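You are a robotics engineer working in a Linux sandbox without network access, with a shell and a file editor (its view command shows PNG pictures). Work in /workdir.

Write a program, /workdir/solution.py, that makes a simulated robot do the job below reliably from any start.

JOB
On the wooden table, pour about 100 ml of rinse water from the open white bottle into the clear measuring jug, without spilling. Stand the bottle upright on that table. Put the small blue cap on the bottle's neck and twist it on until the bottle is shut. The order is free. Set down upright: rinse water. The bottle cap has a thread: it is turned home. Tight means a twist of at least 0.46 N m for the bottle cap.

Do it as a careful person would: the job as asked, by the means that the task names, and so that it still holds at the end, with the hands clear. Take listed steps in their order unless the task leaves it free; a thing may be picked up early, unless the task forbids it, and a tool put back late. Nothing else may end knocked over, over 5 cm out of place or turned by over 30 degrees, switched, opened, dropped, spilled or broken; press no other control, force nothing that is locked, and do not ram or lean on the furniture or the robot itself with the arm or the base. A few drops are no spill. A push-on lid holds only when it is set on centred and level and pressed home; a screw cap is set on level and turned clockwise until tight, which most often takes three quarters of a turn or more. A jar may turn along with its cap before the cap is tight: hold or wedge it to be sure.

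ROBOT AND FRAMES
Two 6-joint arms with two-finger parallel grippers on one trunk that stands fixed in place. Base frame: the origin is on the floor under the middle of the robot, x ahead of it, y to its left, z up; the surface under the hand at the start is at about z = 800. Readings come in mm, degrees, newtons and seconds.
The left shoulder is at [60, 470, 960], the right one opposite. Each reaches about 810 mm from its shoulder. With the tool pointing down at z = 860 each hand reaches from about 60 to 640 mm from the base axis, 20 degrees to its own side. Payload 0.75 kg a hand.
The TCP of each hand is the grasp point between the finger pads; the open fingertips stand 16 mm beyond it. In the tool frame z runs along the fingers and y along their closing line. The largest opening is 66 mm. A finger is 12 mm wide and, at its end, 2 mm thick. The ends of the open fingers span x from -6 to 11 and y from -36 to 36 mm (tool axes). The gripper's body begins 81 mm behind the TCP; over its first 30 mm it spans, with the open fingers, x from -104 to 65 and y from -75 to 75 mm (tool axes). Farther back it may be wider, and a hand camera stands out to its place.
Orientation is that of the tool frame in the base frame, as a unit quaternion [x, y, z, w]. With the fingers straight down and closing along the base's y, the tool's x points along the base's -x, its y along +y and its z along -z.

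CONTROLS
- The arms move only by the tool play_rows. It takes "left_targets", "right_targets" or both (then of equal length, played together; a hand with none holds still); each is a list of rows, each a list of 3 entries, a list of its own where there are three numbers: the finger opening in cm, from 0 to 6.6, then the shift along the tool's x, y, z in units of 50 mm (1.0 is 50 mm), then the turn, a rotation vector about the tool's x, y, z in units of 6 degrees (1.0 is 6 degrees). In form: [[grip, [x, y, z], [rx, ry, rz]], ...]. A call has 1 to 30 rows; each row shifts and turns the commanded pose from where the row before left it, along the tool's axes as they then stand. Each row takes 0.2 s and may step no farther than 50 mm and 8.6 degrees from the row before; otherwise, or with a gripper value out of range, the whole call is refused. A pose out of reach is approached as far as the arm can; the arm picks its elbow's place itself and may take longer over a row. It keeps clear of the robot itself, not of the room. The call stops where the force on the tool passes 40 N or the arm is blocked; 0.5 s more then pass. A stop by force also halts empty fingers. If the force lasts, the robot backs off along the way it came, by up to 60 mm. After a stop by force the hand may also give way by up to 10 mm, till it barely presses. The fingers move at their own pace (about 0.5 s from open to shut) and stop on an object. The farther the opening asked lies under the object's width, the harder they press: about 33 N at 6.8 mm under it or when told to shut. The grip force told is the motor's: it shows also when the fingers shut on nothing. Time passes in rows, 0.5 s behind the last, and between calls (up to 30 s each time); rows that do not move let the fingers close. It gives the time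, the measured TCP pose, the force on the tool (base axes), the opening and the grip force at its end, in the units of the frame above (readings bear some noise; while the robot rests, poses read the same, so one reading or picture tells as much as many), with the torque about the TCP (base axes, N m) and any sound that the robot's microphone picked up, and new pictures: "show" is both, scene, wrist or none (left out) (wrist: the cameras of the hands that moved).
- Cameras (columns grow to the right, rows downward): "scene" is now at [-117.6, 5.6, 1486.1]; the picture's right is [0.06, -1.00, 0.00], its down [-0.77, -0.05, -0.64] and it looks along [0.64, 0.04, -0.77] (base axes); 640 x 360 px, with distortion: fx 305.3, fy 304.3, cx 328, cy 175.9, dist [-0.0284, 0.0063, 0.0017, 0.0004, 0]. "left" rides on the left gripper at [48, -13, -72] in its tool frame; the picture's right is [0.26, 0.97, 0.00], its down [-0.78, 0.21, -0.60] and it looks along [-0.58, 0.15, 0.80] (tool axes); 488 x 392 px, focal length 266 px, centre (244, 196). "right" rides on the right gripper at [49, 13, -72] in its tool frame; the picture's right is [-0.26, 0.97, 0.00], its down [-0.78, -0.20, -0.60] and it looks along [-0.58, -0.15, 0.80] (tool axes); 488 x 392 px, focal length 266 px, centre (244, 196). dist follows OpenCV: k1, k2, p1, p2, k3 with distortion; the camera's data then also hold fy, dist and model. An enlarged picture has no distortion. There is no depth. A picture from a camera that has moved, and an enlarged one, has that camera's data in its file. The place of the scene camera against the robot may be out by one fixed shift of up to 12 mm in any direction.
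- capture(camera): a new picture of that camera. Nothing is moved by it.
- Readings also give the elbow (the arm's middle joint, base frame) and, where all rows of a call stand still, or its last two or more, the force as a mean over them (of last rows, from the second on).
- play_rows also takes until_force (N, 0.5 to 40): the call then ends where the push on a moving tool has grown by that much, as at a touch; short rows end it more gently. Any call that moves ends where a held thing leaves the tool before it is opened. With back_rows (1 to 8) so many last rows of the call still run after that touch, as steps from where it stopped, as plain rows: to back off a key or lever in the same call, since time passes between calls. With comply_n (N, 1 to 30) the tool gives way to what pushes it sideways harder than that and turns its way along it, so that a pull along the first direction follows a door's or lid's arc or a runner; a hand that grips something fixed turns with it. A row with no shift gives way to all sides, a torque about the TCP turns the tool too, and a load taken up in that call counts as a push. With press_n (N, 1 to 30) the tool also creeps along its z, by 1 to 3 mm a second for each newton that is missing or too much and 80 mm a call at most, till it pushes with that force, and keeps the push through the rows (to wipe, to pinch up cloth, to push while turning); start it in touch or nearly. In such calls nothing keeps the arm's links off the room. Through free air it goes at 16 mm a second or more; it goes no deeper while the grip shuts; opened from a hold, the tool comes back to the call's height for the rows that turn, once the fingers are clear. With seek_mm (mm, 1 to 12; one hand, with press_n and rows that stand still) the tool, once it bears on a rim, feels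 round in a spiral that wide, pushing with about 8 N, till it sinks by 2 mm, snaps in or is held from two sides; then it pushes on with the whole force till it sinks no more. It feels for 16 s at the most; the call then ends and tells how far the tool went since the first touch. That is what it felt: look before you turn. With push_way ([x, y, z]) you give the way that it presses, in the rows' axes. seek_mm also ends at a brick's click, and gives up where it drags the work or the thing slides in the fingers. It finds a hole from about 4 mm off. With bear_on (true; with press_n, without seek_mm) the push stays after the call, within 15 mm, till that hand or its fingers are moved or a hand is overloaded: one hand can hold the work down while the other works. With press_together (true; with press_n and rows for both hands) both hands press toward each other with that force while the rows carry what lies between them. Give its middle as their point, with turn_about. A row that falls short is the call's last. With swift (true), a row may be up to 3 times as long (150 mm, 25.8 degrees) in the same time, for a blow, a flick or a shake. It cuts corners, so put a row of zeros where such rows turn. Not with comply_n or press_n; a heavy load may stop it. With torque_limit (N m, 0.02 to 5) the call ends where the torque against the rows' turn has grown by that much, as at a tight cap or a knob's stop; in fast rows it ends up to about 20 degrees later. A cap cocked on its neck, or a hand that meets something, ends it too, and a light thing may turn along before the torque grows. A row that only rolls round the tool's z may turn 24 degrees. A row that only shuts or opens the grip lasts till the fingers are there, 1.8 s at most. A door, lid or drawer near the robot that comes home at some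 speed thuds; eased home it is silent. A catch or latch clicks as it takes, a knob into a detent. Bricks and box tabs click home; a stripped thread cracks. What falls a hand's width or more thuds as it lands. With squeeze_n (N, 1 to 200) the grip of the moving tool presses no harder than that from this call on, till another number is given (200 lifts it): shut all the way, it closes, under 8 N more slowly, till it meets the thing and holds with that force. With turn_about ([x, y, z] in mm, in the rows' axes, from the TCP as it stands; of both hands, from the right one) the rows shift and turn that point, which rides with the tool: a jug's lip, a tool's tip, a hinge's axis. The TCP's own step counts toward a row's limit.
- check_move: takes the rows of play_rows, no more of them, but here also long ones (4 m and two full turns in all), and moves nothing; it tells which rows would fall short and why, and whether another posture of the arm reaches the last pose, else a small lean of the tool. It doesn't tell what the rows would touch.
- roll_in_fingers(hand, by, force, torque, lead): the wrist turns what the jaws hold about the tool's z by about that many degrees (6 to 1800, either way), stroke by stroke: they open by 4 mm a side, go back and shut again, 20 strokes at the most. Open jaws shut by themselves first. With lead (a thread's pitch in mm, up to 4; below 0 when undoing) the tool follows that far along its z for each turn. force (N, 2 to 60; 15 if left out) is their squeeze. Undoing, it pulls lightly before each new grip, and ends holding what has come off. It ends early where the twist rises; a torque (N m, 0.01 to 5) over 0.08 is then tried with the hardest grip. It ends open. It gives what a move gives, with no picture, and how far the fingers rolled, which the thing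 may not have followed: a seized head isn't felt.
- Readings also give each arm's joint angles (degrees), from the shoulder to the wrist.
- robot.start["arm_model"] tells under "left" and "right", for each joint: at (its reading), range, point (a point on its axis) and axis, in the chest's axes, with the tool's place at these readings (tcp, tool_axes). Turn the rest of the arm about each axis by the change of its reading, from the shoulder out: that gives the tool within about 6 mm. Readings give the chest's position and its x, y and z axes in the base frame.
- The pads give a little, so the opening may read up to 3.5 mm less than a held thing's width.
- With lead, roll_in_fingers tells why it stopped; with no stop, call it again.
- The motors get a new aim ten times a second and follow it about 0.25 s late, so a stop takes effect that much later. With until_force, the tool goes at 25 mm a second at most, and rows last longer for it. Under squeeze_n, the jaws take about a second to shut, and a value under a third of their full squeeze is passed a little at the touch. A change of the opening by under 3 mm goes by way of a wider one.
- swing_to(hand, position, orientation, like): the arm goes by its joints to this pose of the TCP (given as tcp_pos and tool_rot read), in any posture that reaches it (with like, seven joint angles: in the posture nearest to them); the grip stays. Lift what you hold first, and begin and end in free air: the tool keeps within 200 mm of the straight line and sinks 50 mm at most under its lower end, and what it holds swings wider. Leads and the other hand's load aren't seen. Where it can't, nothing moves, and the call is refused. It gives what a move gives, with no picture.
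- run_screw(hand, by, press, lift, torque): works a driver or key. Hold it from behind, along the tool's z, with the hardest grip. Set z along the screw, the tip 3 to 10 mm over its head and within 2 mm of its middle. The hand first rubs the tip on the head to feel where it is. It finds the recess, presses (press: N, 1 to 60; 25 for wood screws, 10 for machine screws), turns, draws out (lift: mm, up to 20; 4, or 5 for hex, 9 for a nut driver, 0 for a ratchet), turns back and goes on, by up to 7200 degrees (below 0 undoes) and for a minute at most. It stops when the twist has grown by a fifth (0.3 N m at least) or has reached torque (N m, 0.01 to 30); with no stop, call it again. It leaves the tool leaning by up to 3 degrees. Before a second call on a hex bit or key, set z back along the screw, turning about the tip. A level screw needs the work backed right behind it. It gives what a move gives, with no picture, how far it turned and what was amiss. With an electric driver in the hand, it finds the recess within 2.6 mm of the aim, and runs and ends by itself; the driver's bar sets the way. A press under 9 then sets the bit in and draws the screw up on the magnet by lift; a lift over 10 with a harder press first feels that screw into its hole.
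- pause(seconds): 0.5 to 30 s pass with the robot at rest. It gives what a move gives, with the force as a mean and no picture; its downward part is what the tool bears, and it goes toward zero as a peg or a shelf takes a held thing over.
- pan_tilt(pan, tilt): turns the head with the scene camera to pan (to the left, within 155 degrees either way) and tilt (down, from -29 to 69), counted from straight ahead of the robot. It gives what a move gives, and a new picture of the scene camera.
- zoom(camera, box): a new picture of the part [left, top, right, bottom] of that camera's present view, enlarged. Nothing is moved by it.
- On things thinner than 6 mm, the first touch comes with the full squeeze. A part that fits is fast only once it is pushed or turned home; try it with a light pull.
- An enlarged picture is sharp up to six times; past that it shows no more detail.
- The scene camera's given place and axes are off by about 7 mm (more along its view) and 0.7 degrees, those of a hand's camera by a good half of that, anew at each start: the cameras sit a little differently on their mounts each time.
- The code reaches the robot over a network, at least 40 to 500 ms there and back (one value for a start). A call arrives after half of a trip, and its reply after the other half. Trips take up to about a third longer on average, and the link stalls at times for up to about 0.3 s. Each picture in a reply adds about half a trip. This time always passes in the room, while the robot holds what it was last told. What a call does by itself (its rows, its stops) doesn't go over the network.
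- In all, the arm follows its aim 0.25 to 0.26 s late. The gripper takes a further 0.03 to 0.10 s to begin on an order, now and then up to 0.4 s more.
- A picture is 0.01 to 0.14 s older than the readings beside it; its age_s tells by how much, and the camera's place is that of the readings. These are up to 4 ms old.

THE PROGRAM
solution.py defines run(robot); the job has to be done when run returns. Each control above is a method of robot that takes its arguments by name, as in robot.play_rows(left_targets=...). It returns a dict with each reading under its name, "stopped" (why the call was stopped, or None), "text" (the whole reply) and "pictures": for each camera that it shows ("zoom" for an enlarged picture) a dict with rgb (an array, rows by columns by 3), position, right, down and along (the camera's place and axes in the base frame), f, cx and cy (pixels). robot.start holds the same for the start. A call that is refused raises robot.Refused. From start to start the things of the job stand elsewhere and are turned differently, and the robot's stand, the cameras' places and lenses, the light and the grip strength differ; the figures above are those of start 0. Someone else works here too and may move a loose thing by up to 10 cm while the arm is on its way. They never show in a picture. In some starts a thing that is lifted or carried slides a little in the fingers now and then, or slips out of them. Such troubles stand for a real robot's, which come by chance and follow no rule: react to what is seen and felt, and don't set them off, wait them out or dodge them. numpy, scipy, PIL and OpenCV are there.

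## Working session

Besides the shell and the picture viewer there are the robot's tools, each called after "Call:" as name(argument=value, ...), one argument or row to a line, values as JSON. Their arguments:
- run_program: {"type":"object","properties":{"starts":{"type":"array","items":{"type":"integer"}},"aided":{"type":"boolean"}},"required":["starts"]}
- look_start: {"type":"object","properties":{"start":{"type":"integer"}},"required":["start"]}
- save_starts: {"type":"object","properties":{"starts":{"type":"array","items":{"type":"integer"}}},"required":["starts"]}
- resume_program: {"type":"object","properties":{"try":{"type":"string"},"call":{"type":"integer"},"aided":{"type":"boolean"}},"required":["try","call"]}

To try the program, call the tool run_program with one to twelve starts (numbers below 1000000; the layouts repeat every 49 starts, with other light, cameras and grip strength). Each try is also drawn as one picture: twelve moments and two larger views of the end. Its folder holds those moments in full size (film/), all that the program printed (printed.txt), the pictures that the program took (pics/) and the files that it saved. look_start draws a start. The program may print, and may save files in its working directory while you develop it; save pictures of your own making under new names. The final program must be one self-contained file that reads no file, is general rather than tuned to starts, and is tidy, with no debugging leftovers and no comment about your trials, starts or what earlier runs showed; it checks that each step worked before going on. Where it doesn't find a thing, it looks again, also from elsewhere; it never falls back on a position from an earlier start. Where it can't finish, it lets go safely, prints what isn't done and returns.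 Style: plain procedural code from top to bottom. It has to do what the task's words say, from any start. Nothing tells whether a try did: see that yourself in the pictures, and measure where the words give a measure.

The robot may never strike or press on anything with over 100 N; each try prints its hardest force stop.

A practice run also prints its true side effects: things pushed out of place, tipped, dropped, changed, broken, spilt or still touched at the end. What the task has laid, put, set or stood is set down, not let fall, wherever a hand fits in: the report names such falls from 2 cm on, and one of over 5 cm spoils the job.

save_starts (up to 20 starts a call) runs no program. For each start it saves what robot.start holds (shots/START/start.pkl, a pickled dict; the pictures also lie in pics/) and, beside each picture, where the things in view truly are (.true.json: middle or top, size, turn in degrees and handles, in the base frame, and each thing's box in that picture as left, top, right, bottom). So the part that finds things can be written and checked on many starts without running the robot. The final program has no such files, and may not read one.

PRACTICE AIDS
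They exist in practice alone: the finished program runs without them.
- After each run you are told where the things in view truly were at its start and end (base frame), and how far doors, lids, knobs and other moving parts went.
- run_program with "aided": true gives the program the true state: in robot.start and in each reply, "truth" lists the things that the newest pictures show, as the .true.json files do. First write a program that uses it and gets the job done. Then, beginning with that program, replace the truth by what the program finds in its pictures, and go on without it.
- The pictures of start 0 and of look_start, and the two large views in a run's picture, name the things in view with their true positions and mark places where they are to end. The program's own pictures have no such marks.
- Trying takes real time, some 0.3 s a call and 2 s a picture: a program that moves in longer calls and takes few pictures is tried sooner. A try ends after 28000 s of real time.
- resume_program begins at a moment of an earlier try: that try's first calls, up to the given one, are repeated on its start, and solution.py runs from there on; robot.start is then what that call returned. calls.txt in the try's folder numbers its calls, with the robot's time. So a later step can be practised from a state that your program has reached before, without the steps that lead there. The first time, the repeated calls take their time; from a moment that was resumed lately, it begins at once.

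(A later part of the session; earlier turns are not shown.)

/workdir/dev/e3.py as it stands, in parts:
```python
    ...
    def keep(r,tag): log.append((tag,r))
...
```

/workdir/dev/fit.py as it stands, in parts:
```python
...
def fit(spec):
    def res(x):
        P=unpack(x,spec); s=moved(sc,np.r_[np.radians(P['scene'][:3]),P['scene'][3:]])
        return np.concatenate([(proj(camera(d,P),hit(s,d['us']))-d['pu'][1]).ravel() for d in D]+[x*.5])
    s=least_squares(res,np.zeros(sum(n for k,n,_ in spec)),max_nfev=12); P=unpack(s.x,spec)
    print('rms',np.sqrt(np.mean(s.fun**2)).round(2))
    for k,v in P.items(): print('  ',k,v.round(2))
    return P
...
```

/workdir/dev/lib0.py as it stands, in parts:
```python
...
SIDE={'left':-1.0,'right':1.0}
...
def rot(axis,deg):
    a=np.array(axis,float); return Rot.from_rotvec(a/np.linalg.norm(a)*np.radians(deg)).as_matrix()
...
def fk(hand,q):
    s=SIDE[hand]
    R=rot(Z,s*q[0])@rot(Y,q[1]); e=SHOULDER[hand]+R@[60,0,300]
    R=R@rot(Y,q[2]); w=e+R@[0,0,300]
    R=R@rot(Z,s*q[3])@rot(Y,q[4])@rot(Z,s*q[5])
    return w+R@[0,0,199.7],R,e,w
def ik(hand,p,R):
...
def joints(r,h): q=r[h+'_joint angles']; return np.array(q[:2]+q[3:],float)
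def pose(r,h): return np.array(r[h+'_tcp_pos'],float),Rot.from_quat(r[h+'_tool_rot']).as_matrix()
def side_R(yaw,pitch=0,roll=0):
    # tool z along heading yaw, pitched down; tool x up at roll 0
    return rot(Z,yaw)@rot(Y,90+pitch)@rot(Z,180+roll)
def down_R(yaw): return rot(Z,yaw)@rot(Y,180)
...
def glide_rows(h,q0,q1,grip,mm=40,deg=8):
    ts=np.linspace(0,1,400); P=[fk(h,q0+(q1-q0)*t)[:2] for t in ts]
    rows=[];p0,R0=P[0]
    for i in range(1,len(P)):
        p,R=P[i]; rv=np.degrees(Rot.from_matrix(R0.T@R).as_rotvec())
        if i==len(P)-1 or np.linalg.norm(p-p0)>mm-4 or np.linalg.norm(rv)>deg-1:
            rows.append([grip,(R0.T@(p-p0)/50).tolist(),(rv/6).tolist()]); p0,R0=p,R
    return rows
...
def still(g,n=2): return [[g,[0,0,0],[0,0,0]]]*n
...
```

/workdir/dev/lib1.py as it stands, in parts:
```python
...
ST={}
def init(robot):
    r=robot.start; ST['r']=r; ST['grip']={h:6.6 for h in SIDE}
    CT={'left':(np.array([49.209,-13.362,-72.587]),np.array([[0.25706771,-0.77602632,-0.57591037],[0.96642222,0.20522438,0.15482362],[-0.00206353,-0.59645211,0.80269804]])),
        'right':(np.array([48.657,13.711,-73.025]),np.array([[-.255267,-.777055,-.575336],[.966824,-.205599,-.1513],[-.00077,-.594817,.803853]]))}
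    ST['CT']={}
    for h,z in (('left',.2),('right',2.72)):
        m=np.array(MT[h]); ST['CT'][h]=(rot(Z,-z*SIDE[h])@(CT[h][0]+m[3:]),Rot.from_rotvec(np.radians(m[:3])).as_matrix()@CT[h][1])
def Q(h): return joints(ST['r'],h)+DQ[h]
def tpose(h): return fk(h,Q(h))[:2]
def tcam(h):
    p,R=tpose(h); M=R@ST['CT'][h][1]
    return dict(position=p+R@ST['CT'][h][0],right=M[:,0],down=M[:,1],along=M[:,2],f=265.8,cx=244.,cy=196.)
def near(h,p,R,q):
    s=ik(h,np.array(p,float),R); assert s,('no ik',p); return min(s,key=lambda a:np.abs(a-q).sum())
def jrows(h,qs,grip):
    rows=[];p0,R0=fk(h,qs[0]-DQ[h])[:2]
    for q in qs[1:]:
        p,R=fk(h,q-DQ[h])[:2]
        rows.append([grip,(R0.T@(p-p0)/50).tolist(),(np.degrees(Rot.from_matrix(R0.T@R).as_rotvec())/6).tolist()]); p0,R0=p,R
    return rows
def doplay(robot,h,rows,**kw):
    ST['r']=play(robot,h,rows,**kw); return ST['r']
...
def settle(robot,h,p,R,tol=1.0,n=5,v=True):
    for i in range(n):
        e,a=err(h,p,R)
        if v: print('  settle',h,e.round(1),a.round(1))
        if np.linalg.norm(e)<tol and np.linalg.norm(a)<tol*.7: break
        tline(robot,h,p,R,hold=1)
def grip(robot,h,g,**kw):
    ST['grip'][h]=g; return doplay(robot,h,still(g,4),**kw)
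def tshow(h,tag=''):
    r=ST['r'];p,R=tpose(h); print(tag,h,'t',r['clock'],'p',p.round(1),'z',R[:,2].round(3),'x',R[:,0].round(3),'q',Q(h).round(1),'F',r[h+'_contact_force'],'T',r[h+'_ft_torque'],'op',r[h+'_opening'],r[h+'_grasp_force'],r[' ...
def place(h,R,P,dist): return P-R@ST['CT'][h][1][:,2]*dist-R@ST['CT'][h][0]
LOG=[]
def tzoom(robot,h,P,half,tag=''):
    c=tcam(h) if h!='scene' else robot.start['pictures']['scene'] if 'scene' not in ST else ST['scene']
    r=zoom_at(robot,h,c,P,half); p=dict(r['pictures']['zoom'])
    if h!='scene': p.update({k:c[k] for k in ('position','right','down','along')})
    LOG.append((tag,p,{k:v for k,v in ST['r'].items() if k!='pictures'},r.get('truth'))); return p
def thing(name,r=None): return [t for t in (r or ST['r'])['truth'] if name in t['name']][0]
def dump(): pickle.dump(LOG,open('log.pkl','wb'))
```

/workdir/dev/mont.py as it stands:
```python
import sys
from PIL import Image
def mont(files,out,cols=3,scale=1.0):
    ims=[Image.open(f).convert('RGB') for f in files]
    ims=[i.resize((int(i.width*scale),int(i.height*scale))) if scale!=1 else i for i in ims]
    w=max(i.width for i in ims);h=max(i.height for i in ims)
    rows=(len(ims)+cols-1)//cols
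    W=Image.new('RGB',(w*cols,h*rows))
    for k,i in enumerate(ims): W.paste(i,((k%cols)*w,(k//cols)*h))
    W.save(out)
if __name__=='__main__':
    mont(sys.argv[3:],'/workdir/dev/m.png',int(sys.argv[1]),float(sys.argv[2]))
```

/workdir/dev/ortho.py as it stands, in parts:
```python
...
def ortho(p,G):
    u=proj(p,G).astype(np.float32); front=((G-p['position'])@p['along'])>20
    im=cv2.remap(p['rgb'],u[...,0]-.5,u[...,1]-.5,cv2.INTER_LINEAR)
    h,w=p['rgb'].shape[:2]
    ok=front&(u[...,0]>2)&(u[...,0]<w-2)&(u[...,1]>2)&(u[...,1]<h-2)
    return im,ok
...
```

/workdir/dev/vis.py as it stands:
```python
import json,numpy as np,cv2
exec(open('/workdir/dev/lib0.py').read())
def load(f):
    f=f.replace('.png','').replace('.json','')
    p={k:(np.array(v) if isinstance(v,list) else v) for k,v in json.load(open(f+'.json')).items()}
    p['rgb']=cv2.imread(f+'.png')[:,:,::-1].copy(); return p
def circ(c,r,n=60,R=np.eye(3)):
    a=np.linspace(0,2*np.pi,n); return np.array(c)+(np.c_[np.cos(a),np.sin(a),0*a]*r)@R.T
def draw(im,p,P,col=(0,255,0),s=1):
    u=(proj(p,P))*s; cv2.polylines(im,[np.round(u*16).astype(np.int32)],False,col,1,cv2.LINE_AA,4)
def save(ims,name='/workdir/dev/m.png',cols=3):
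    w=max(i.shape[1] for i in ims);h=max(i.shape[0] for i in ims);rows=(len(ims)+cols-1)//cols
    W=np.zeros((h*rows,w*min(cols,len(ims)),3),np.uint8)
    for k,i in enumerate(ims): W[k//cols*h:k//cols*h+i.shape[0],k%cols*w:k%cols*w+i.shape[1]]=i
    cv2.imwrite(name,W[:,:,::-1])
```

View /workdir/dev/m.png

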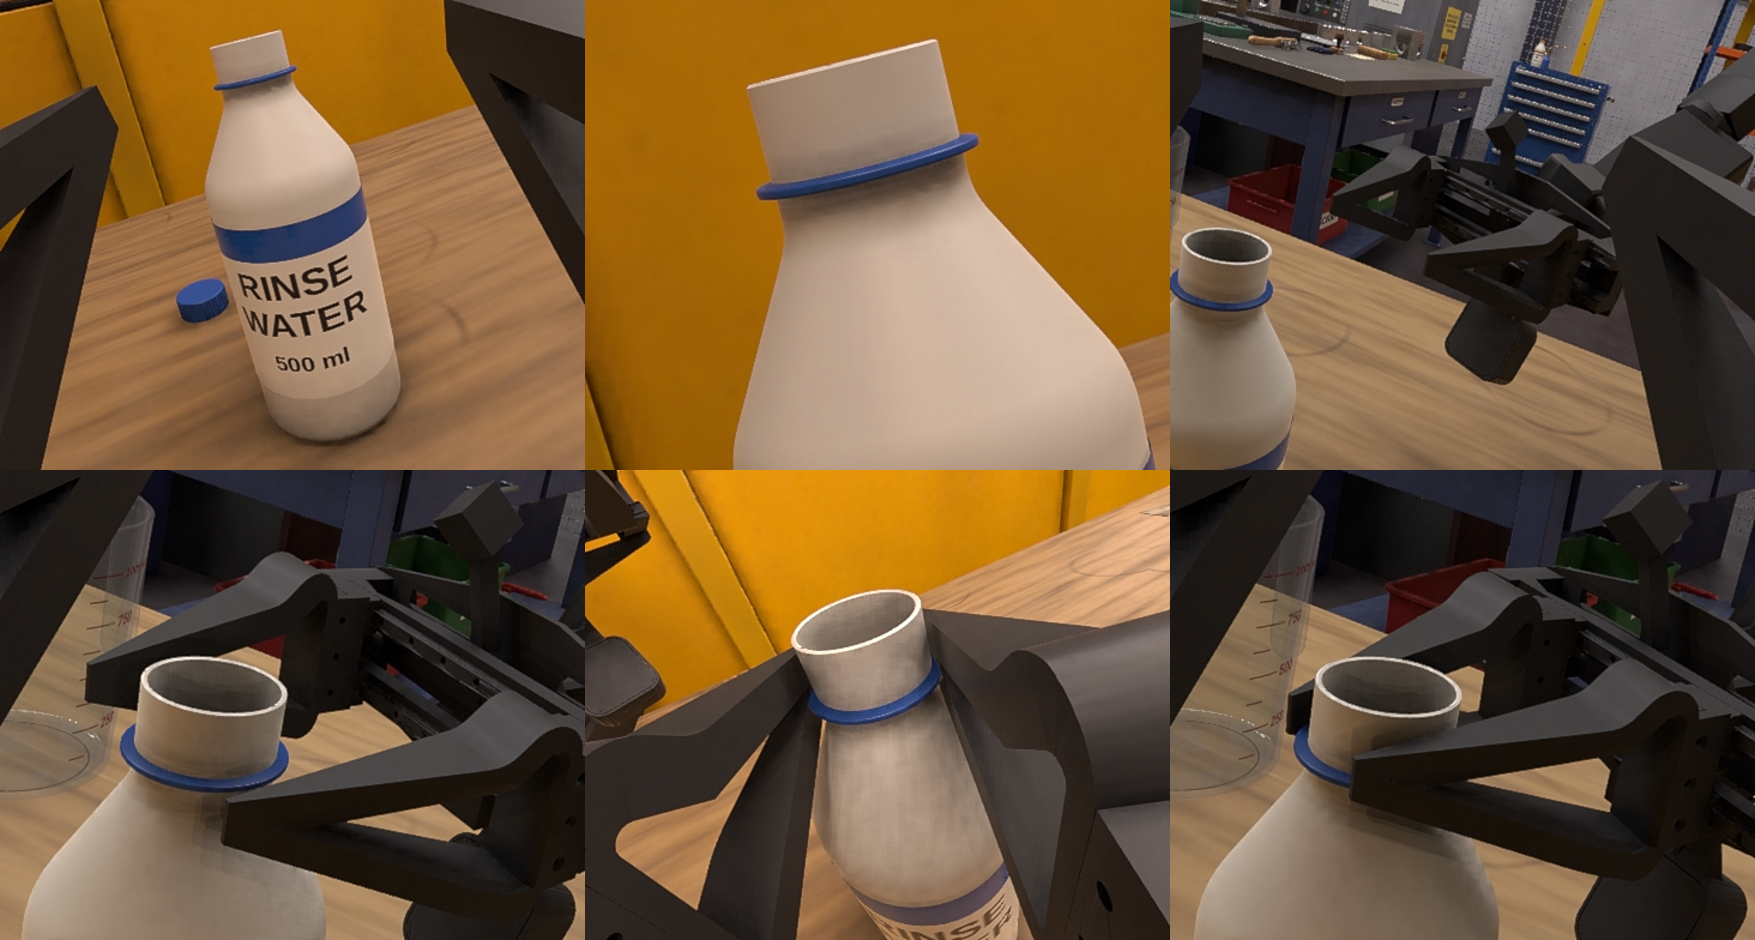

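```bash
cd /workdir; cat > dev/prof.py <<'E'
from ortho import *
L=pickle.load(open('/workdir/runs/009_start0/log.pkl','rb'))
B=np.array([464.,37,800])
for tag,p,r,t in L[:2]:
    v=B-p['position']; v[2]=0; v/=np.linalg.norm(v); s=np.cross(Z,v)
    zs=np.arange(-5,195,.25); ss=np.arange(-50,50,.25)
    G=B+ss[None,:,None]*s+zs[:,None,None]*Z
    im,ok=ortho(p,G); f=im.astype(float)+1
    sat=np.log(f[...,1]/f[...,2])
    if p is L[1][1]:
        m=(sat<.7)&ok
        for z in np.r_[np.arange(120,160,3),np.arange(160,191,1)]:
            row=m[int((z+5)*4)]; i=np.nonzero(row)[0]
            if len(i): print(z,'%.1f %.1f r %.2f'%(ss[i[0]],ss[i[-1]],(ss[i[-1]]-ss[i[0]])/2),end=' | ')
    else: keep=im
print(p['position'])
im=np.hstack([keep[::-1],im[::-1]]).copy()
for z in range(0,200,10): cv2.line(im,(0,int((195-z)*4)),(800,int((195-z)*4)),(0,255,0),1); cv2.putText(im,str(z),(0,int((195-z)*4)),0,.4,(255,255,255))
save([im])
E
python3 dev/prof.py
cat > dev/e5.py <<'E'
def run(robot):
    init(robot); h='right'
    p,R=pose(robot.start,h); C={'q':near(h,p,down_R(0),joints(robot.start,h))}
    def to(q,tag,hold=2,n=None):
        rows=glide_rows(h,C['q'],q,6.6); C['q']=q
        r=doplay(robot,h,rows+still(6.6,hold)); print(tag,'lag',(q-joints(r,h)).round(2),r[h+'_contact_force'])
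    q0=np.array([40,20,90,-35,-35,-150.])
    to(q0,'go'); 
    for i in range(2): robot.pause(seconds=3); to(q0+0,'wait')
    for a in (1,-1,1):
        to(q0+a*np.array([4,4,4,4,4,4.]),'all%d'%a)
    q=q0+4
    for i in range(8): q=q-.3; to(q,'step',hold=1)
    robot.pause(seconds=5); to(q+0,'wait')
    q0=np.array([40,50,30,-35,35,-150.])
    for a in (1,-1,1):
        to(q0+a*np.array([4,4,4,4,4,4.]),'far%d'%a)
    q0=np.array([20,-10,110,0,80,20.])
    for a in (1,-1,1):
        to(q0+a*np.array([4,4,4,4,4,4.]),'near%d'%a)
E
cat dev/lib0.py dev/lib1.py dev/e5.py > solution.py
```

```text
120 -42.0 7.0 r 24.50 | 123 -42.8 18.2 r 30.50 | 126 -43.2 29.5 r 36.38 | 129 -43.8 34.5 r 39.12 | 132 -34.8 33.5 r 34.12 | 135 -33.2 31.8 r 32.50 | 138 -31.5 30.0 r 30.75 | 141 -29.8 28.2 r 29.00 | 144 -28.0 26.8 r 27.38 | 147 -26.5 25.0 r 25.75 | 150 -24.8 23.2 r 24.00 | 153 -23.0 21.5 r 22.25 | 156 -21.2 19.8 r 20.50 | 159 -19.8 18.0 r 18.88 | 160 -19.0 17.5 r 18.25 | 161 -18.5 16.8 r 17.62 | 162 -18.0 16.2 r 17.12 | 163 -17.8 16.0 r 16.88 | 164 -17.5 15.5 r 16.50 | 165 -17.2 15.2 r 16.25 | 166 -17.0 15.2 r 16.12 | 167 -17.0 15.0 r 16.00 | 168 -17.0 15.0 r 16.00 | 169 -16.8 15.0 r 15.88 | 170 -17.0 15.0 r 16.00 | 171 -19.8 17.2 r 18.50 | 172 -20.0 18.2 r 19.12 | 173 -19.5 18.0 r 18.75 | 174 -17.0 15.2 r 16.12 | 175 -17.0 15.0 r 16.00 | 176 -17.0 15.0 r 16.00 | 177 -17.0 15.0 r 16.00 | 178 -17.0 15.0 r 16.00 | 179 -17.0 15.0 r 16.00 | 180 -17.0 15.0 r 16.00 | 181 -17.0 15.0 r 16.00 | 182 -17.0 15.0 r 16.00 | 183 -17.0 15.0 r 16.00 | 184 -17.0 15.0 r 16.00 | 185 -17.0 15.0 r 16.00 | 186 -17.0 15.0 r 16.00 | 187 -17.0 15.0 r 16.00 | 188 -17.0 15.0 r 16.00 | 189 -17.0 15.0 r 16.00 | [ 405.14428389 -186.65234919  988.94878688]
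```

Call:
run_program(
  starts=[0,1],
)

```text
start 0: the program ran to its end; ended at 62 s after 26 calls; force stops 0; side effects: none; picture: runs/010_start0/film.png
truly, at the start (base frame, mm): rinse water bottle middle [464.0, 37.0, 894.0], turned -25.0 degrees; measuring jug middle [719.0, -169.0, 872.0], turned -81.0 degrees; ring stand top [850.0, 50.0, 800.0], turned -90.0 degrees; bottle cap middle [420.0, 180.0, 808.0], turned -90.0 degrees
truly, at the end (base frame, mm): rinse water bottle middle [464.0, 37.0, 894.0], turned -25.0 degrees; measuring jug middle [719.0, -169.0, 872.0], turned -81.0 degrees; ring stand top [850.0, 50.0, 800.0], turned -90.0 degrees; bottle cap middle [420.0, 180.0, 808.0], turned -90.0 degrees
go lag [-0.1  0.3  0.3  0.1 -0.3 -0.8] [0.7, 2.3, 6.1]
wait lag [-0.1  0.2  0.1  0.5 -0.3 -0.8] [-1.4, -1.4, 2.1]
wait lag [ 0.   0.1  0.   0.5 -0.3 -0.8] [-1.8, -1.3, 1.1]
all1 lag [ 0.1  0.3  0.6  1.2 -0.4 -1. ] [2.3, -0.2, 4.3]
all-1 lag [-0.3 -2.2 -0.3  0.1 -0.4 -0.6] [0.5, 0.9, -6.6]
all1 lag [ 0.3  0.5 -0.1  0.9  0.1 -0.7] [2.3, 1.1, 5.2]
step lag [-0.1  0.1 -0.4  0.9 -0.2 -1. ] [-7.4, -5.7, -0.4]
step lag [-0.1 -0.2 -0.6  0.2 -0.2 -0.6] [-7.8, -7.6, -0.7]
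step lag [ 0.  -0.5 -0.6  0.7 -0.3 -1.1] [-6.8, -4.1, -2.4]
step lag [ 0.1 -0.8 -0.4  1.3 -0.5 -1.5] [-5.9, -3.4, -4.4]
step lag [ 0.2 -1.1 -0.3  1.1 -0.1 -1.6] [-5.2, -3.3, -2.7]
step lag [ 0.  -1.4 -0.3  1.3 -0.4 -1.6] [-3.0, -2.0, -5.9]
step lag [ 0.1 -1.7 -0.3  1.1 -0.6 -1. ] [-1.6, -0.2, -6.0]
step lag [ 0.2 -2.  -0.6  1.1 -0.3 -1.3] [0.9, 1.6, -6.2]
wait lag [ 0.2 -1.7 -0.3  1.1 -0.2 -1.3] [3.2, 4.2, -5.8]
far1 lag [ 0.1  0.4 -1.1 -0.9  0.1  0.4] [-21.1, -21.9, -2.9]
far-1 lag [ 0.2 -4.4  4.5 -3.6 -2.2  3.5] [17.2, 16.9, 1.7]
far1 lag [ 0.2 -0.1  0.8 -1.1 -0.5  1.1] [-3.5, -5.9, 2.1]
near1 lag [ 0.1 -0.9  0.4 -0.4 -0.4  0.9] [11.5, 5.8, -0.7]
near-1 lag [ 0.5 -1.1  0.5 -1.  -1.6  0.7] [0.9, 0.8, -6.0]
near1 lag [ 0.6  0.8  0.3 -0.5 -0.5  0.9] [0.0, -0.8, 3.6]

start 1: the program ran to its end; ended at 59 s after 26 calls; force stops 0; side effects: none; picture: runs/010_start1/film.png
truly, at the start (base frame, mm): rinse water bottle middle [568.0, 61.0, 894.0], turned 11.0 degrees; measuring jug middle [705.0, -197.0, 872.0], turned 45.0 degrees; ring stand top [900.0, 50.0, 800.0], turned -90.0 degrees; bottle cap middle [470.0, 180.0, 808.0], turned -90.0 degrees
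truly, at the end (base frame, mm): rinse water bottle middle [568.0, 61.0, 894.0], turned 11.0 degrees; measuring jug middle [705.0, -197.0, 872.0], turned 45.0 degrees; ring stand top [900.0, 50.0, 800.0], turned -90.0 degrees; bottle cap middle [470.0, 180.0, 808.0], turned -90.0 degrees
go lag [-0.1 -0.7  0.1  0.3 -0.7 -0.3] [6.2, 7.4, 2.0]
wait lag [-0.1 -0.6  0.   0.3 -0.6 -0.3] [3.5, 4.6, -0.9]
wait lag [ 0.  -0.6 -0.1  0.3 -0.6 -0.3] [2.9, 3.1, 0.3]
all1 lag [ 0.3  0.5  0.   0.3  0.1 -0.2] [1.4, -0.5, 4.3]
all-1 lag [-0.1 -1.4 -0.9 -0.1 -0.8 -0.3] [0.7, 1.7, -5.6]
all1 lag [ 0.4  0.8 -0.2  0.5  0.1 -0.4] [1.3, -0.1, 4.1]
step lag [ 0.1  0.4 -0.5  0.6 -0.3 -0.7] [-8.7, -8.6, -0.3]
step lag [ 0.1  0.1 -0.6  0.9 -0.6 -0.9] [-8.1, -6.4, -0.2]
step lag [ 0.1 -0.2 -0.6  1.  -0.7 -1.1] [-4.3, -2.8, -0.7]
step lag [ 0.  -0.5 -0.7  0.6 -0.6 -1. ] [-4.6, -3.3, -3.6]
step lag [ 0.  -0.8 -0.6  0.5 -0.5 -0.8] [-1.9, -2.0, -2.8]
step lag [ 0.  -1.1 -0.6  0.5 -0.7 -0.9] [-1.9, -0.2, -4.9]
step lag [ 0.  -1.3 -0.5  0.6 -0.7 -0.8] [-1.1, 0.5, -6.2]
step lag [ 0.  -1.6 -0.7  0.4 -0.5 -0.6] [2.1, 3.6, -6.3]
wait lag [ 0.1 -1.4 -0.5  0.4 -0.4 -0.6] [5.1, 4.1, -4.0]
far1 lag [ 0.2 -0.2  0.5 -0.8 -0.7  1. ] [-21.6, -21.7, -3.7]
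far-1 lag [-0.1 -2.6  0.  -0.5 -0.5  0.3] [10.2, 8.8, -4.2]
far1 lag [ 0.2  0.5 -0.9 -0.2 -0.1  0. ] [-19.8, -21.0, -3.2]
near1 lag [ 0.2 -0.8  0.6 -0.2 -0.8  0.8] [11.5, 4.4, -1.3]
near-1 lag [ 0.7 -1.2  0.5 -0.6 -1.5  0.7] [0.1, 0.5, -5.8]
near1 lag [ 0.7  0.9  0.4 -0.2 -0.4  1. ] [1.3, -0.5, 3.3]
```

View /workdir/dev/m.png

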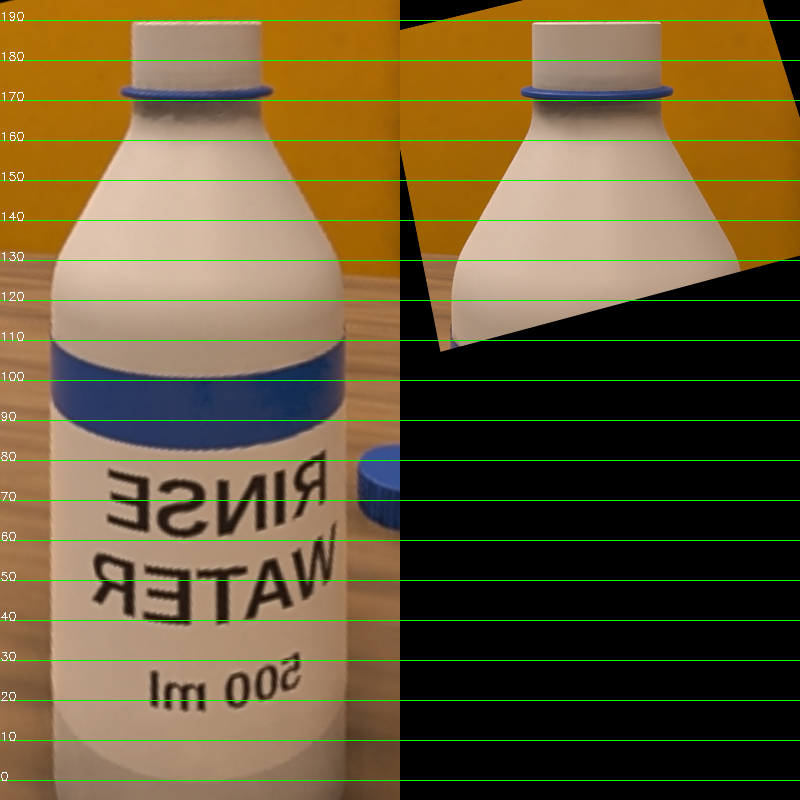

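```bash
cd /workdir
cat >> dev/lib1.py <<'E'
DB=np.array([.15,1.0,.35,.2,.25,.2]); LAG={h:np.zeros(6) for h in SIDE}
def follow(robot,h,qs,hold=2,comp=True,**kw):
    s=LAG[h].copy(); cmd=[qs[0]]
    for a,b in zip(qs,qs[1:]):
        if comp: s=np.clip(s+8*(b-a),-DB,DB)
        cmd.append(b+s-LAG[h])
    g=ST['grip'][h]; rows=jrows(h,cmd,g); out=[]
    r=doplay(robot,h,rows+still(g,hold),**kw)
    LAG[h]=np.clip(s+qs[-1]-Q(h),-DB,DB)
    return r
def tline(robot,h,p,R=None,mm=25,deg=5,about=None,**kw):
    p0,R0=tpose(h); R=R0 if R is None else R; p=np.array(p,float)
    a=np.zeros(3) if about is None else np.array(about)
    rv=Rot.from_matrix(R0.T@R).as_rotvec(); n=int(max(1,np.ceil(np.linalg.norm(p-p0)/mm),np.ceil(np.degrees(np.linalg.norm(rv))/deg)))
    qs=[Q(h)]
    for i in range(1,n+1):
        Ri=R0@Rot.from_rotvec(rv*i/n).as_matrix(); qs.append(near(h,p0+R0@a+(p+R@a-p0-R0@a)*i/n-Ri@a,Ri,qs[-1]))
    return follow(robot,h,qs,**kw)
def tglide(robot,h,p,R,flip=False,**kw):
    s=sorted(ik(h,np.array(p,float),R),key=lambda q:abs(q[3])); q=s[-1] if flip else s[0]; q0=Q(h)
    qs=[q0]; p0,R0=fk(h,q0)[:2]
    for t in np.linspace(0,1,400)[1:]:
        p1,R1=fk(h,q0+(q-q0)*t)[:2]
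        if t==1 or np.linalg.norm(p1-p0)>25 or np.degrees(Rot.from_matrix(R0.T@R1).magnitude())>5: qs.append(q0+(q-q0)*t); p0,R0=p1,R1
    return follow(robot,h,qs,**kw)
E
cat > dev/e6.py <<'E'
def run(robot):
    init(robot); h='right'; ST['grip'][h]=0
    ST['scene']=robot.capture(camera='scene')['pictures']['scene']
    J=np.array([719.,-169,800])
    Rl=side_R(-35,-15); pl=place('left',Rl,J+[0,0,80],480); print(pl)
    tline(robot,'left',tpose('left')[0]+[-30,100,30])
    tglide(robot,'left',pl,Rl)
    r=robot.pause(seconds=1); ST['r']=r; tshow(h,'before')
    p,R=tpose(h)
    tline(robot,h,p+[0,0,40],side_R(66),mm=10); settle(robot,h,p+[0,0,40],side_R(66)); tshow(h,'lifted')
    ST['r']=robot.capture(camera='right')|{k:v for k,v in ST['r'].items() if k not in('truth','pictures')}; print(thing('bottle'))
    yaw=40; left=rot(Z,yaw+90)@X
    tline(robot,h,J+[0,0,300]+left*150,side_R(yaw,0,0),mm=15); tshow(h)
    tline(robot,h,J+[0,0,280]+left*40,side_R(yaw,0,45),mm=10,deg=4); tshow(h)
    for a in (55,60,65,69,72,75,78,81,84):
        p=J+[0,0,145+80+max(0,70-a)*1.5]+left*25; R=side_R(yaw,0,a)
        tline(robot,h,p,R,mm=8,deg=1.5,hold=8); tshow(h,str(a))
        tzoom(robot,'left',J+[0,0,120],150,str(a)); print(LOG[-1][3])
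    tzoom(robot,'scene',J+[0,0,80],100,'end')
    tzoom(robot,'left',J+[0,0,30],60,'end')
    dump()
E
cat dev/lib0.py dev/lib1.py dev/e6.py > solution.py; tail -4 runs/009_start0/calls.txt
```

```text
19 36.8 s play_rows
20 36.9 s zoom
21 38.6 s play_rows
22 38.8 s zoom
```

Call:
resume_program(
  try="runs/009_start0",
  call=21,
  aided=true,
)

```text
start 0: the program ran to its end; ended at 99 s after 32 calls; force stops 0; side effects: water bottle tipped; water bottle is still touched; picture: runs/011_start0/film.png
truly, at the start (base frame, mm): rinse water bottle middle [464.0, 37.0, 894.0], turned -25.0 degrees; measuring jug middle [719.0, -169.0, 872.0], turned -81.0 degrees; ring stand top [850.0, 50.0, 800.0], turned -90.0 degrees; bottle cap middle [420.0, 180.0, 808.0], turned -90.0 degrees
truly, at the end (base frame, mm): rinse water bottle middle [644.0, -81.0, 1016.0], turned -46.0 degrees; measuring jug middle [719.0, -169.0, 872.0], turned -81.0 degrees; ring stand top [850.0, 50.0, 800.0], turned -90.0 degrees; bottle cap middle [420.0, 180.0, 808.0], turned -90.0 degrees
d', 'top': [850.0, 50.0, 800.0], 'size': [840.0, 1240.0], 'yaw': -90.0}, {'name': 'bottle cap', 'centre': [420.0, 180.0, 808.0], 'size': [38.0, 38.0, 16.0], 'yaw': -90.0, 'tilt': 0, 'foot_top_z': [800.0, 816.0]}]
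78 right t 92.2 p [ 702.4 -148.6 1026.2] z [0.767 0.642 0.004] x [ 0.628 -0.751  0.203] q [ 21.5  42.9  69.3 -41.1 -28.7 -64.2] F [12.8, 4.0, -6.3] T [-0.42, -0.64, 0.2] op 28.3 32.9 None []
[{'name': 'rinse water bottle', 'centre': [644.0, -80.0, 1008.0], 'size': [72.0, 72.0, 188.0], 'yaw': -47.0, 'tilt': 77, 'foot_top_z': [951.0, 1065.0]}, {'name': 'measuring jug', 'centre': [719.0, -169.0, 872.0], 'size': [173.0, 120.0, 145.0], 'yaw': -81.0, 'tilt': 0, 'foot_top_z': [800.0, 945.0], 'handles': [[731.0, -249.0, 880.0]]}, {'name': 'ring stand', 'top': [850.0, 50.0, 800.0], 'size': [840.0, 1240.0], 'yaw': -90.0}, {'name': 'bottle cap', 'centre': [420.0, 180.0, 808.0], 'size': [38.0, 38.0, 16.0], 'yaw': -90.0, 'tilt': 0, 'foot_top_z': [800.0, 816.0]}]
81 right t 95.0 p [ 702.6 -148.6 1025.8] z [ 0.767  0.642 -0.001] x [ 0.635 -0.758  0.149] q [ 21.5  42.9  69.2 -41.5 -28.4 -60.7] F [-4.2, -1.2, -4.4] T [-0.36, -0.38, 0.06] op 28.3 32.7 None []
[{'name': 'rinse water bottle', 'centre': [643.0, -80.0, 1012.0], 'size': [72.0, 72.0, 188.0], 'yaw': -48.0, 'tilt': 80, 'foot_top_z': [960.0, 1063.0]}, {'name': 'measuring jug', 'centre': [719.0, -169.0, 872.0], 'size': [173.0, 120.0, 145.0], 'yaw': -81.0, 'tilt': 0, 'foot_top_z': [800.0, 945.0], 'handles': [[731.0, -249.0, 880.0]]}, {'name': 'ring stand', 'top': [850.0, 50.0, 800.0], 'size': [840.0, 1240.0], 'yaw': -90.0}, {'name': 'bottle cap', 'centre': [420.0, 180.0, 808.0], 'size': [38.0, 38.0, 16.0], 'yaw': -90.0, 'tilt': 0, 'foot_top_z': [800.0, 816.0]}]
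84 right t 97.9 p [ 703.6 -150.5 1025.1] z [0.768 0.641 0.001] x [ 0.637 -0.764  0.102] q [ 21.3  43.   69.2 -41.5 -28.6 -58. ] F [-6.3, -1.8, 0.1] T [-0.68, -0.12, -0.12] op 28.3 32.6 None []
[{'name': 'rinse water bottle', 'centre': [644.0, -81.0, 1016.0], 'size': [72.0, 72.0, 188.0], 'yaw': -46.0, 'tilt': 83, 'foot_top_z': [968.0, 1064.0]}, {'name': 'measuring jug', 'centre': [719.0, -169.0, 872.0], 'size': [173.0, 120.0, 145.0], 'yaw': -81.0, 'tilt': 0, 'foot_top_z': [800.0, 945.0], 'handles': [[731.0, -249.0, 880.0]]}, {'name': 'ring stand', 'top': [850.0, 50.0, 800.0], 'size': [840.0, 1240.0], 'yaw': -90.0}, {'name': 'bottle cap', 'centre': [420.0, 180.0, 808.0], 'size': [38.0, 38.0, 16.0], 'yaw': -90.0, 'tilt': 0, 'foot_top_z': [800.0, 816.0]}]
```

```bash
cd /workdir; d=$(ls -d runs/* | tail -1); sed -E "s/, \{'name': 'measuring.*//; s/'size.*'yaw/'yaw/" $d/printed.txt | cut -c1-190 | head -16;  python3 dev/mont.py 4 .9 $(ls $d/pics/*.png | tail -12 | sed -n '1p;3p;5p;7p;9,12p')
```

```text
[ 454.17965779   90.79423165 1026.55578779]
before right t 58.1 p [463.1  35.6 973. ] z [ 0.408  0.913 -0.023] x [0.01  0.021 1.   ] q [  45.1   35.8   93.6  -31.7  -42.5 -156. ] F [2.2, 2.8, -0.1] T [0.26, -0.08, 0.02] op 30.2 32.7 N
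  settle right [-1.2  1.8  7.5] [ 1.  -0.5  0.5]
  settle right [ 1.3 -0.6  3.3] [ 0.3 -0.1 -0.3]
  settle right [-0.3  0.  -0.9] [-0.3  0.1  0.1]
lifted right t 62.0 p [ 463.4   35.6 1013.9] z [0.409 0.913 0.005] x [-0.001 -0.005  1.   ] q [  45.1   31.8   92.8  -33.5  -39.9 -152.9] F [5.9, 2.9, -13.3] T [-0.19, 0.01, 0.06] op 30.2 32
{'name': 'rinse water bottle', 'centre': [463.0, 39.0, 935.0], 'yaw': -25.0, 'tilt': 2, 'foot_top_z': [839.0, 1030.0]}
 right t 66.2 p [ 621.2  -57.8 1106.8] z [0.767 0.642 0.004] x [ 0.007 -0.014  1.   ] q [  34.8   31.4   73.8  -18.5  -16.2 -161.3] F [-18.5, -13.0, -7.1] T [0.12, -0.33, 0.08] op 28.7 33.4 
 right t 69.6 p [ 694.7 -137.7 1076.5] z [0.766 0.643 0.001] x [ 0.443 -0.529  0.724] q [ 22.9  38.6  67.  -48.7 -23.  -90. ] F [-18.4, -7.2, -2.3] T [-0.41, 0.06, -0.31] op 28.3 33.1 None [
55 right t 73.5 p [ 704.4 -147.5 1044. ] z [ 0.766  0.643 -0.002] x [ 0.528 -0.626  0.574] q [ 21.5  41.9  67.3 -45.7 -26.3 -82.5] F [2.3, 1.0, 0.9] T [-0.74, -0.11, -0.21] op 28.3 32.8 None
[{'name': 'rinse water bottle', 'centre': [655.0, -91.0, 993.0], 'yaw': -50.0, 'tilt': 54, 'foot_top_z': [907.0, 1078.0]}
60 right t 76.8 p [ 703.3 -150.5 1036.9] z [ 0.768  0.641 -0.006] x [ 0.558 -0.664  0.498] q [ 21.3  41.9  68.6 -44.2 -27.1 -79.1] F [6.0, 4.2, -5.2] T [-0.53, -0.25, -0.06] op 28.3 33.2 Non
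[{'name': 'rinse water bottle', 'centre': [651.0, -90.0, 992.0], 'yaw': -50.0, 'tilt': 59, 'foot_top_z': [912.0, 1073.0]}
65 right t 80.0 p [ 702.7 -148.1 1023.8] z [ 0.762  0.647 -0.014] x [ 0.591 -0.687  0.423] q [ 21.4  43.   68.9 -43.6 -28.  -75.2] F [-3.2, -1.5, 0.5] T [-0.73, -0.13, -0.14] op 28.3 32.9 No
[{'name': 'rinse water bottle', 'centre': [647.0, -86.0, 985.0], 'yaw': -51.0, 'tilt': 64, 'foot_top_z': [911.0, 1059.0]}
69 right t 83.1 p [ 702.7 -150.7 1023.5] z [0.767 0.641 0.002] x [ 0.601 -0.72   0.345] q [ 21.3  43.   69.6 -41.  -29.  -72.9] F [11.0, 5.6, -7.2] T [-0.39, -0.34, -0.03] op 28.3 32.8 None 
```

View /workdir/dev/m.png

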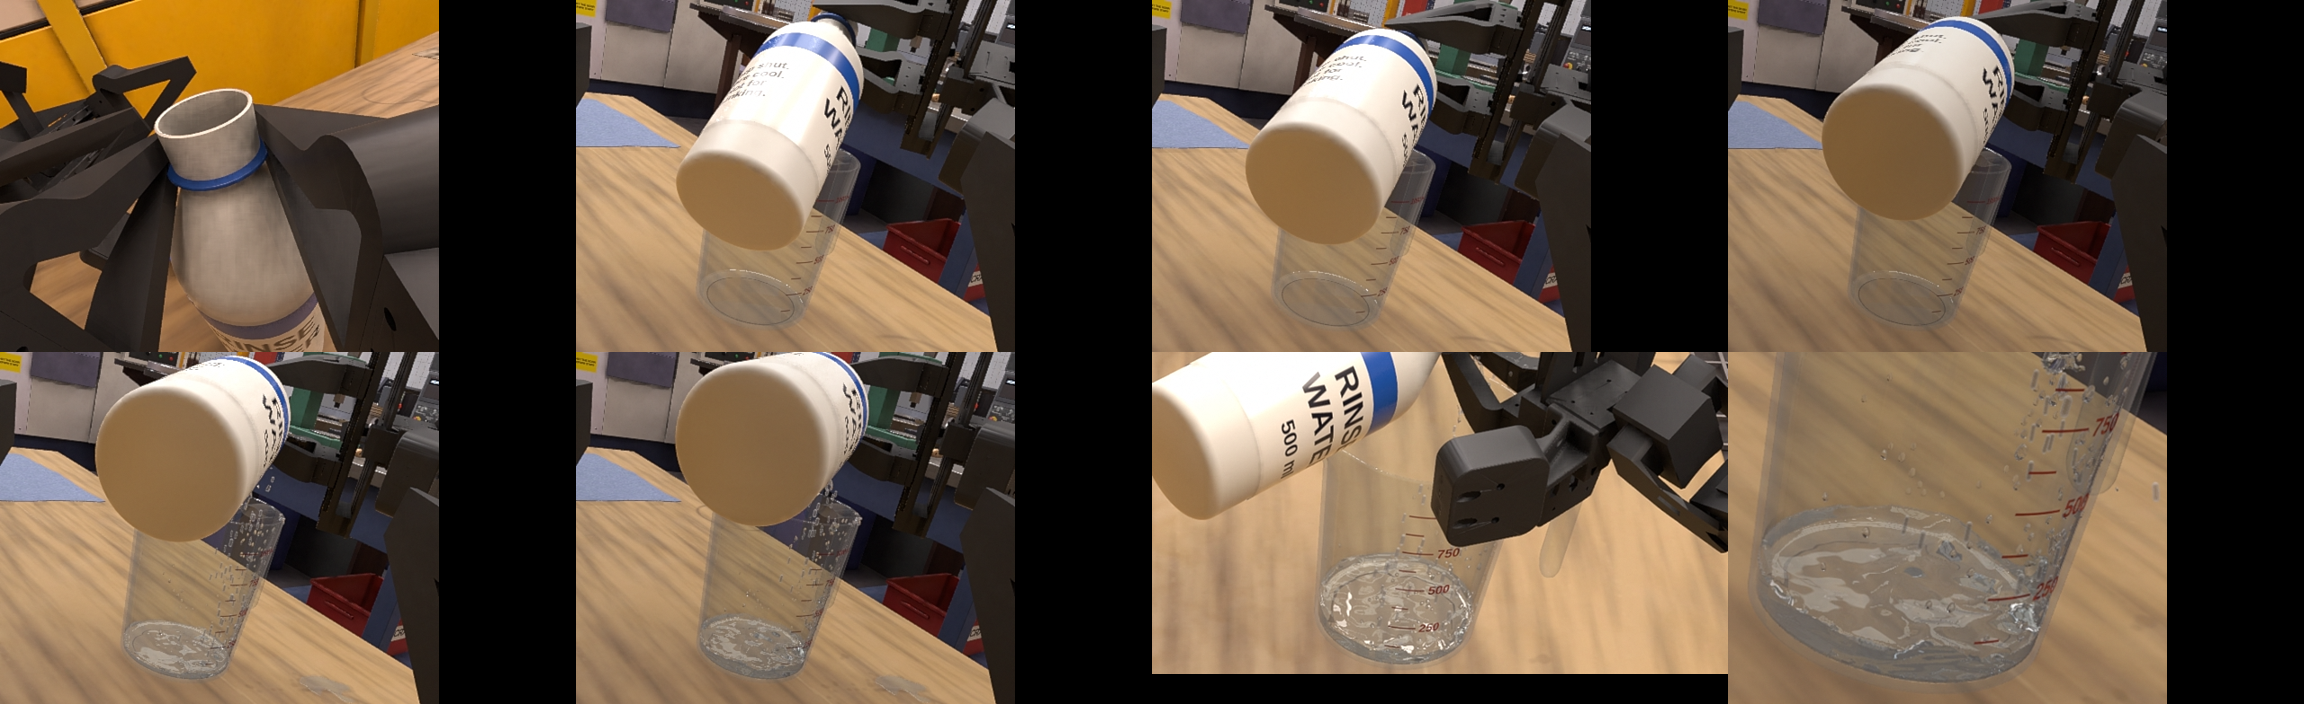

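```bash
cd /workdir; d=$(ls -d runs/* | tail -1); ls $d/film; python3 dev/mont.py 3 1.2 $(ls $d/pics/*.png | tail -7 | head -3)  $(ls $d/film/*.png | tail -1)
```

```text
00_0s.png
01_10s.png
02_25s.png
03_31s.png
04_38s.png
05_47s.png
06_60s.png
07_66s.png
08_80s.png
09_86s.png
10_98s.png
11_99s.png
```

View /workdir/runs/011_start0/film.png

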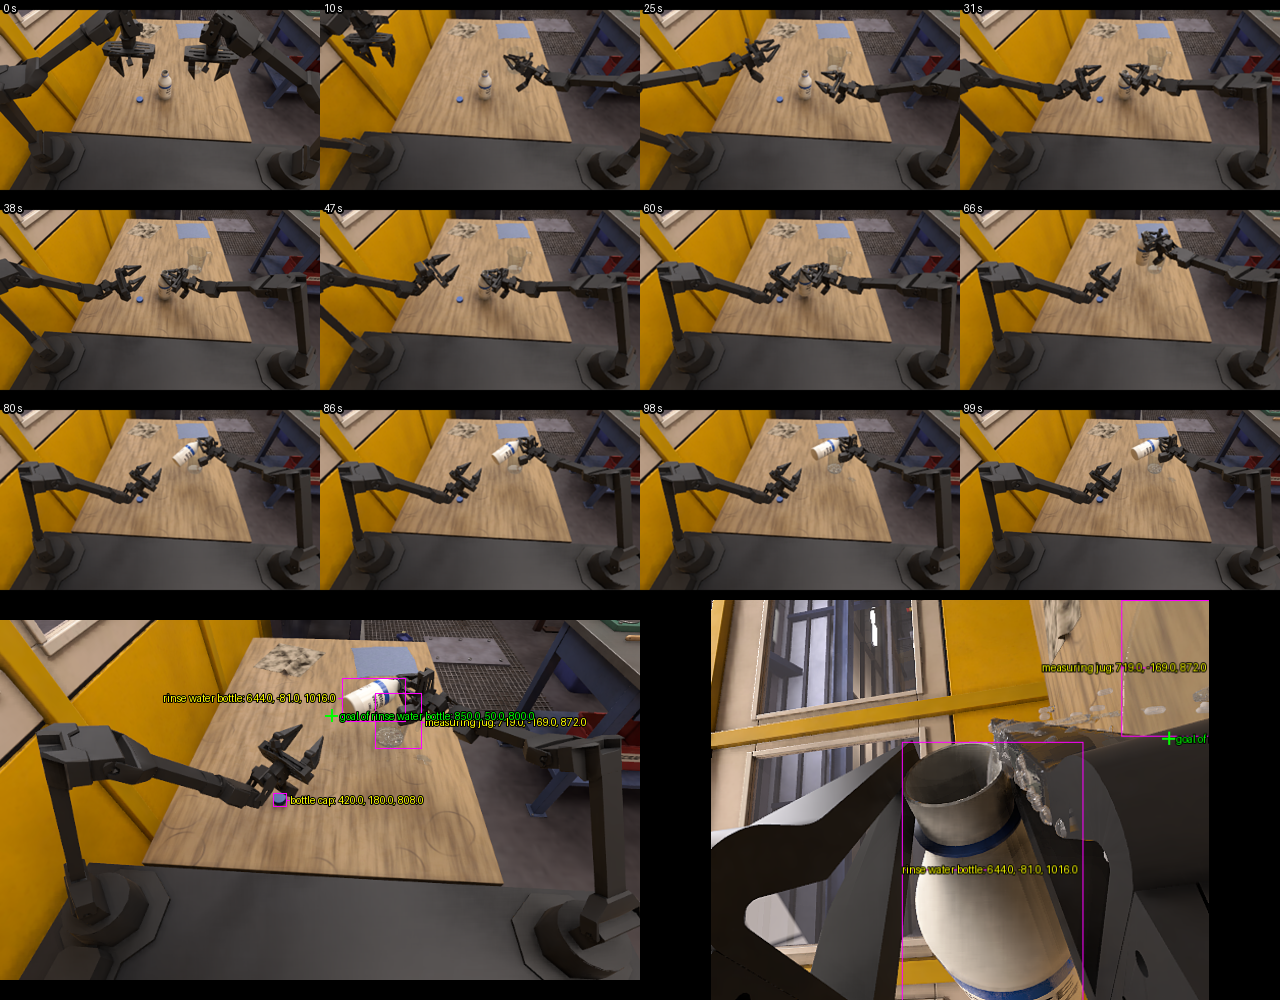

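```bash
cd /workdir; cat >> dev/lib1.py <<'E'
def inhand(h,tag='',name='bottle'):
    r=ST['r']; p,R=tpose(h)
    t=[t for t in r['truth'] if t['name']==('rinse water bottle' if name=='bottle' else 'bottle cap')]
    if not t: print(tag,'no truth'); return
    t=t[0]; print(tag,'t',r['clock'],'tcp',p.round(1),'obj in tool',(R.T@(np.array(t['centre'])-p)).round(1),'tilt',t['tilt'],'yaw',t['yaw'],'tooltilt',np.degrees(np.arccos(abs(R[2,0]))).round(1),'op',r[h+'_opening'],r[h+'_grasp_force'],r['stopped'],r.get('sound',''))
E
cat > dev/e7.py <<'E'
def run(robot):
    init(robot); h='right'
    grip(robot,h,5.5)
    ST['scene']=robot.capture(camera='scene')['pictures']['scene']
    J=np.array([719.,-169,800]); B=np.array([463.,37,800])
    Rl=side_R(-35,-15); pl=place('left',Rl,J+[0,0,80],480)
    tline(robot,'left',tpose('left')[0]+[-30,100,30])
    tglide(robot,'left',pl,Rl)
    R=side_R(66); p=B+[0,0,169]-R[:,2]*4
    settle(robot,h,p,R,tol=.7); grip(robot,h,0,show='scene'); inhand(h,'grip')
    for i in range(4):
        tline(robot,h,p+[0,0,20*(i+1)],R,mm=5); inhand(h,'lift')
    yaw=40; left=rot(Z,yaw+90)@X; p0=tpose(h)[0]; p1=J+[0,0,300]+left*150
    for t in (.2,.4,.6,.8,1):
        tline(robot,h,p0+(p1-p0)*t,side_R(66+(yaw-66)*t),mm=10); inhand(h,'carry')
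    tline(robot,h,J+[0,0,280]+left*40,side_R(yaw,0,45),mm=10,deg=4); inhand(h,'45')
    for a in (60,68,72,75,78,81,84):
        p=J+[0,0,145+70+max(0,70-a)*1.5]+left*25; R=side_R(yaw,0,a)
        tline(robot,h,p,R,mm=8,deg=1.5,hold=8); inhand(h,str(a))
        if a>70: robot.capture(camera='right'); tzoom(robot,'left',J+[0,0,100],130,str(a))
    for i in range(2):
        robot.pause(seconds=4); robot.capture(camera='right'); tzoom(robot,'left',J+[0,0,30],60,'end')
    tline(robot,h,J+[0,0,250]+left*25,side_R(yaw,0,55),mm=8,deg=3,hold=20)
    tzoom(robot,'scene',J+[0,0,30],60,'end')
    tzoom(robot,'left',J+[0,0,30],60,'end')
    dump()
E
cat dev/lib0.py dev/lib1.py dev/e7.py > solution.py
```

```text
(no output)
```

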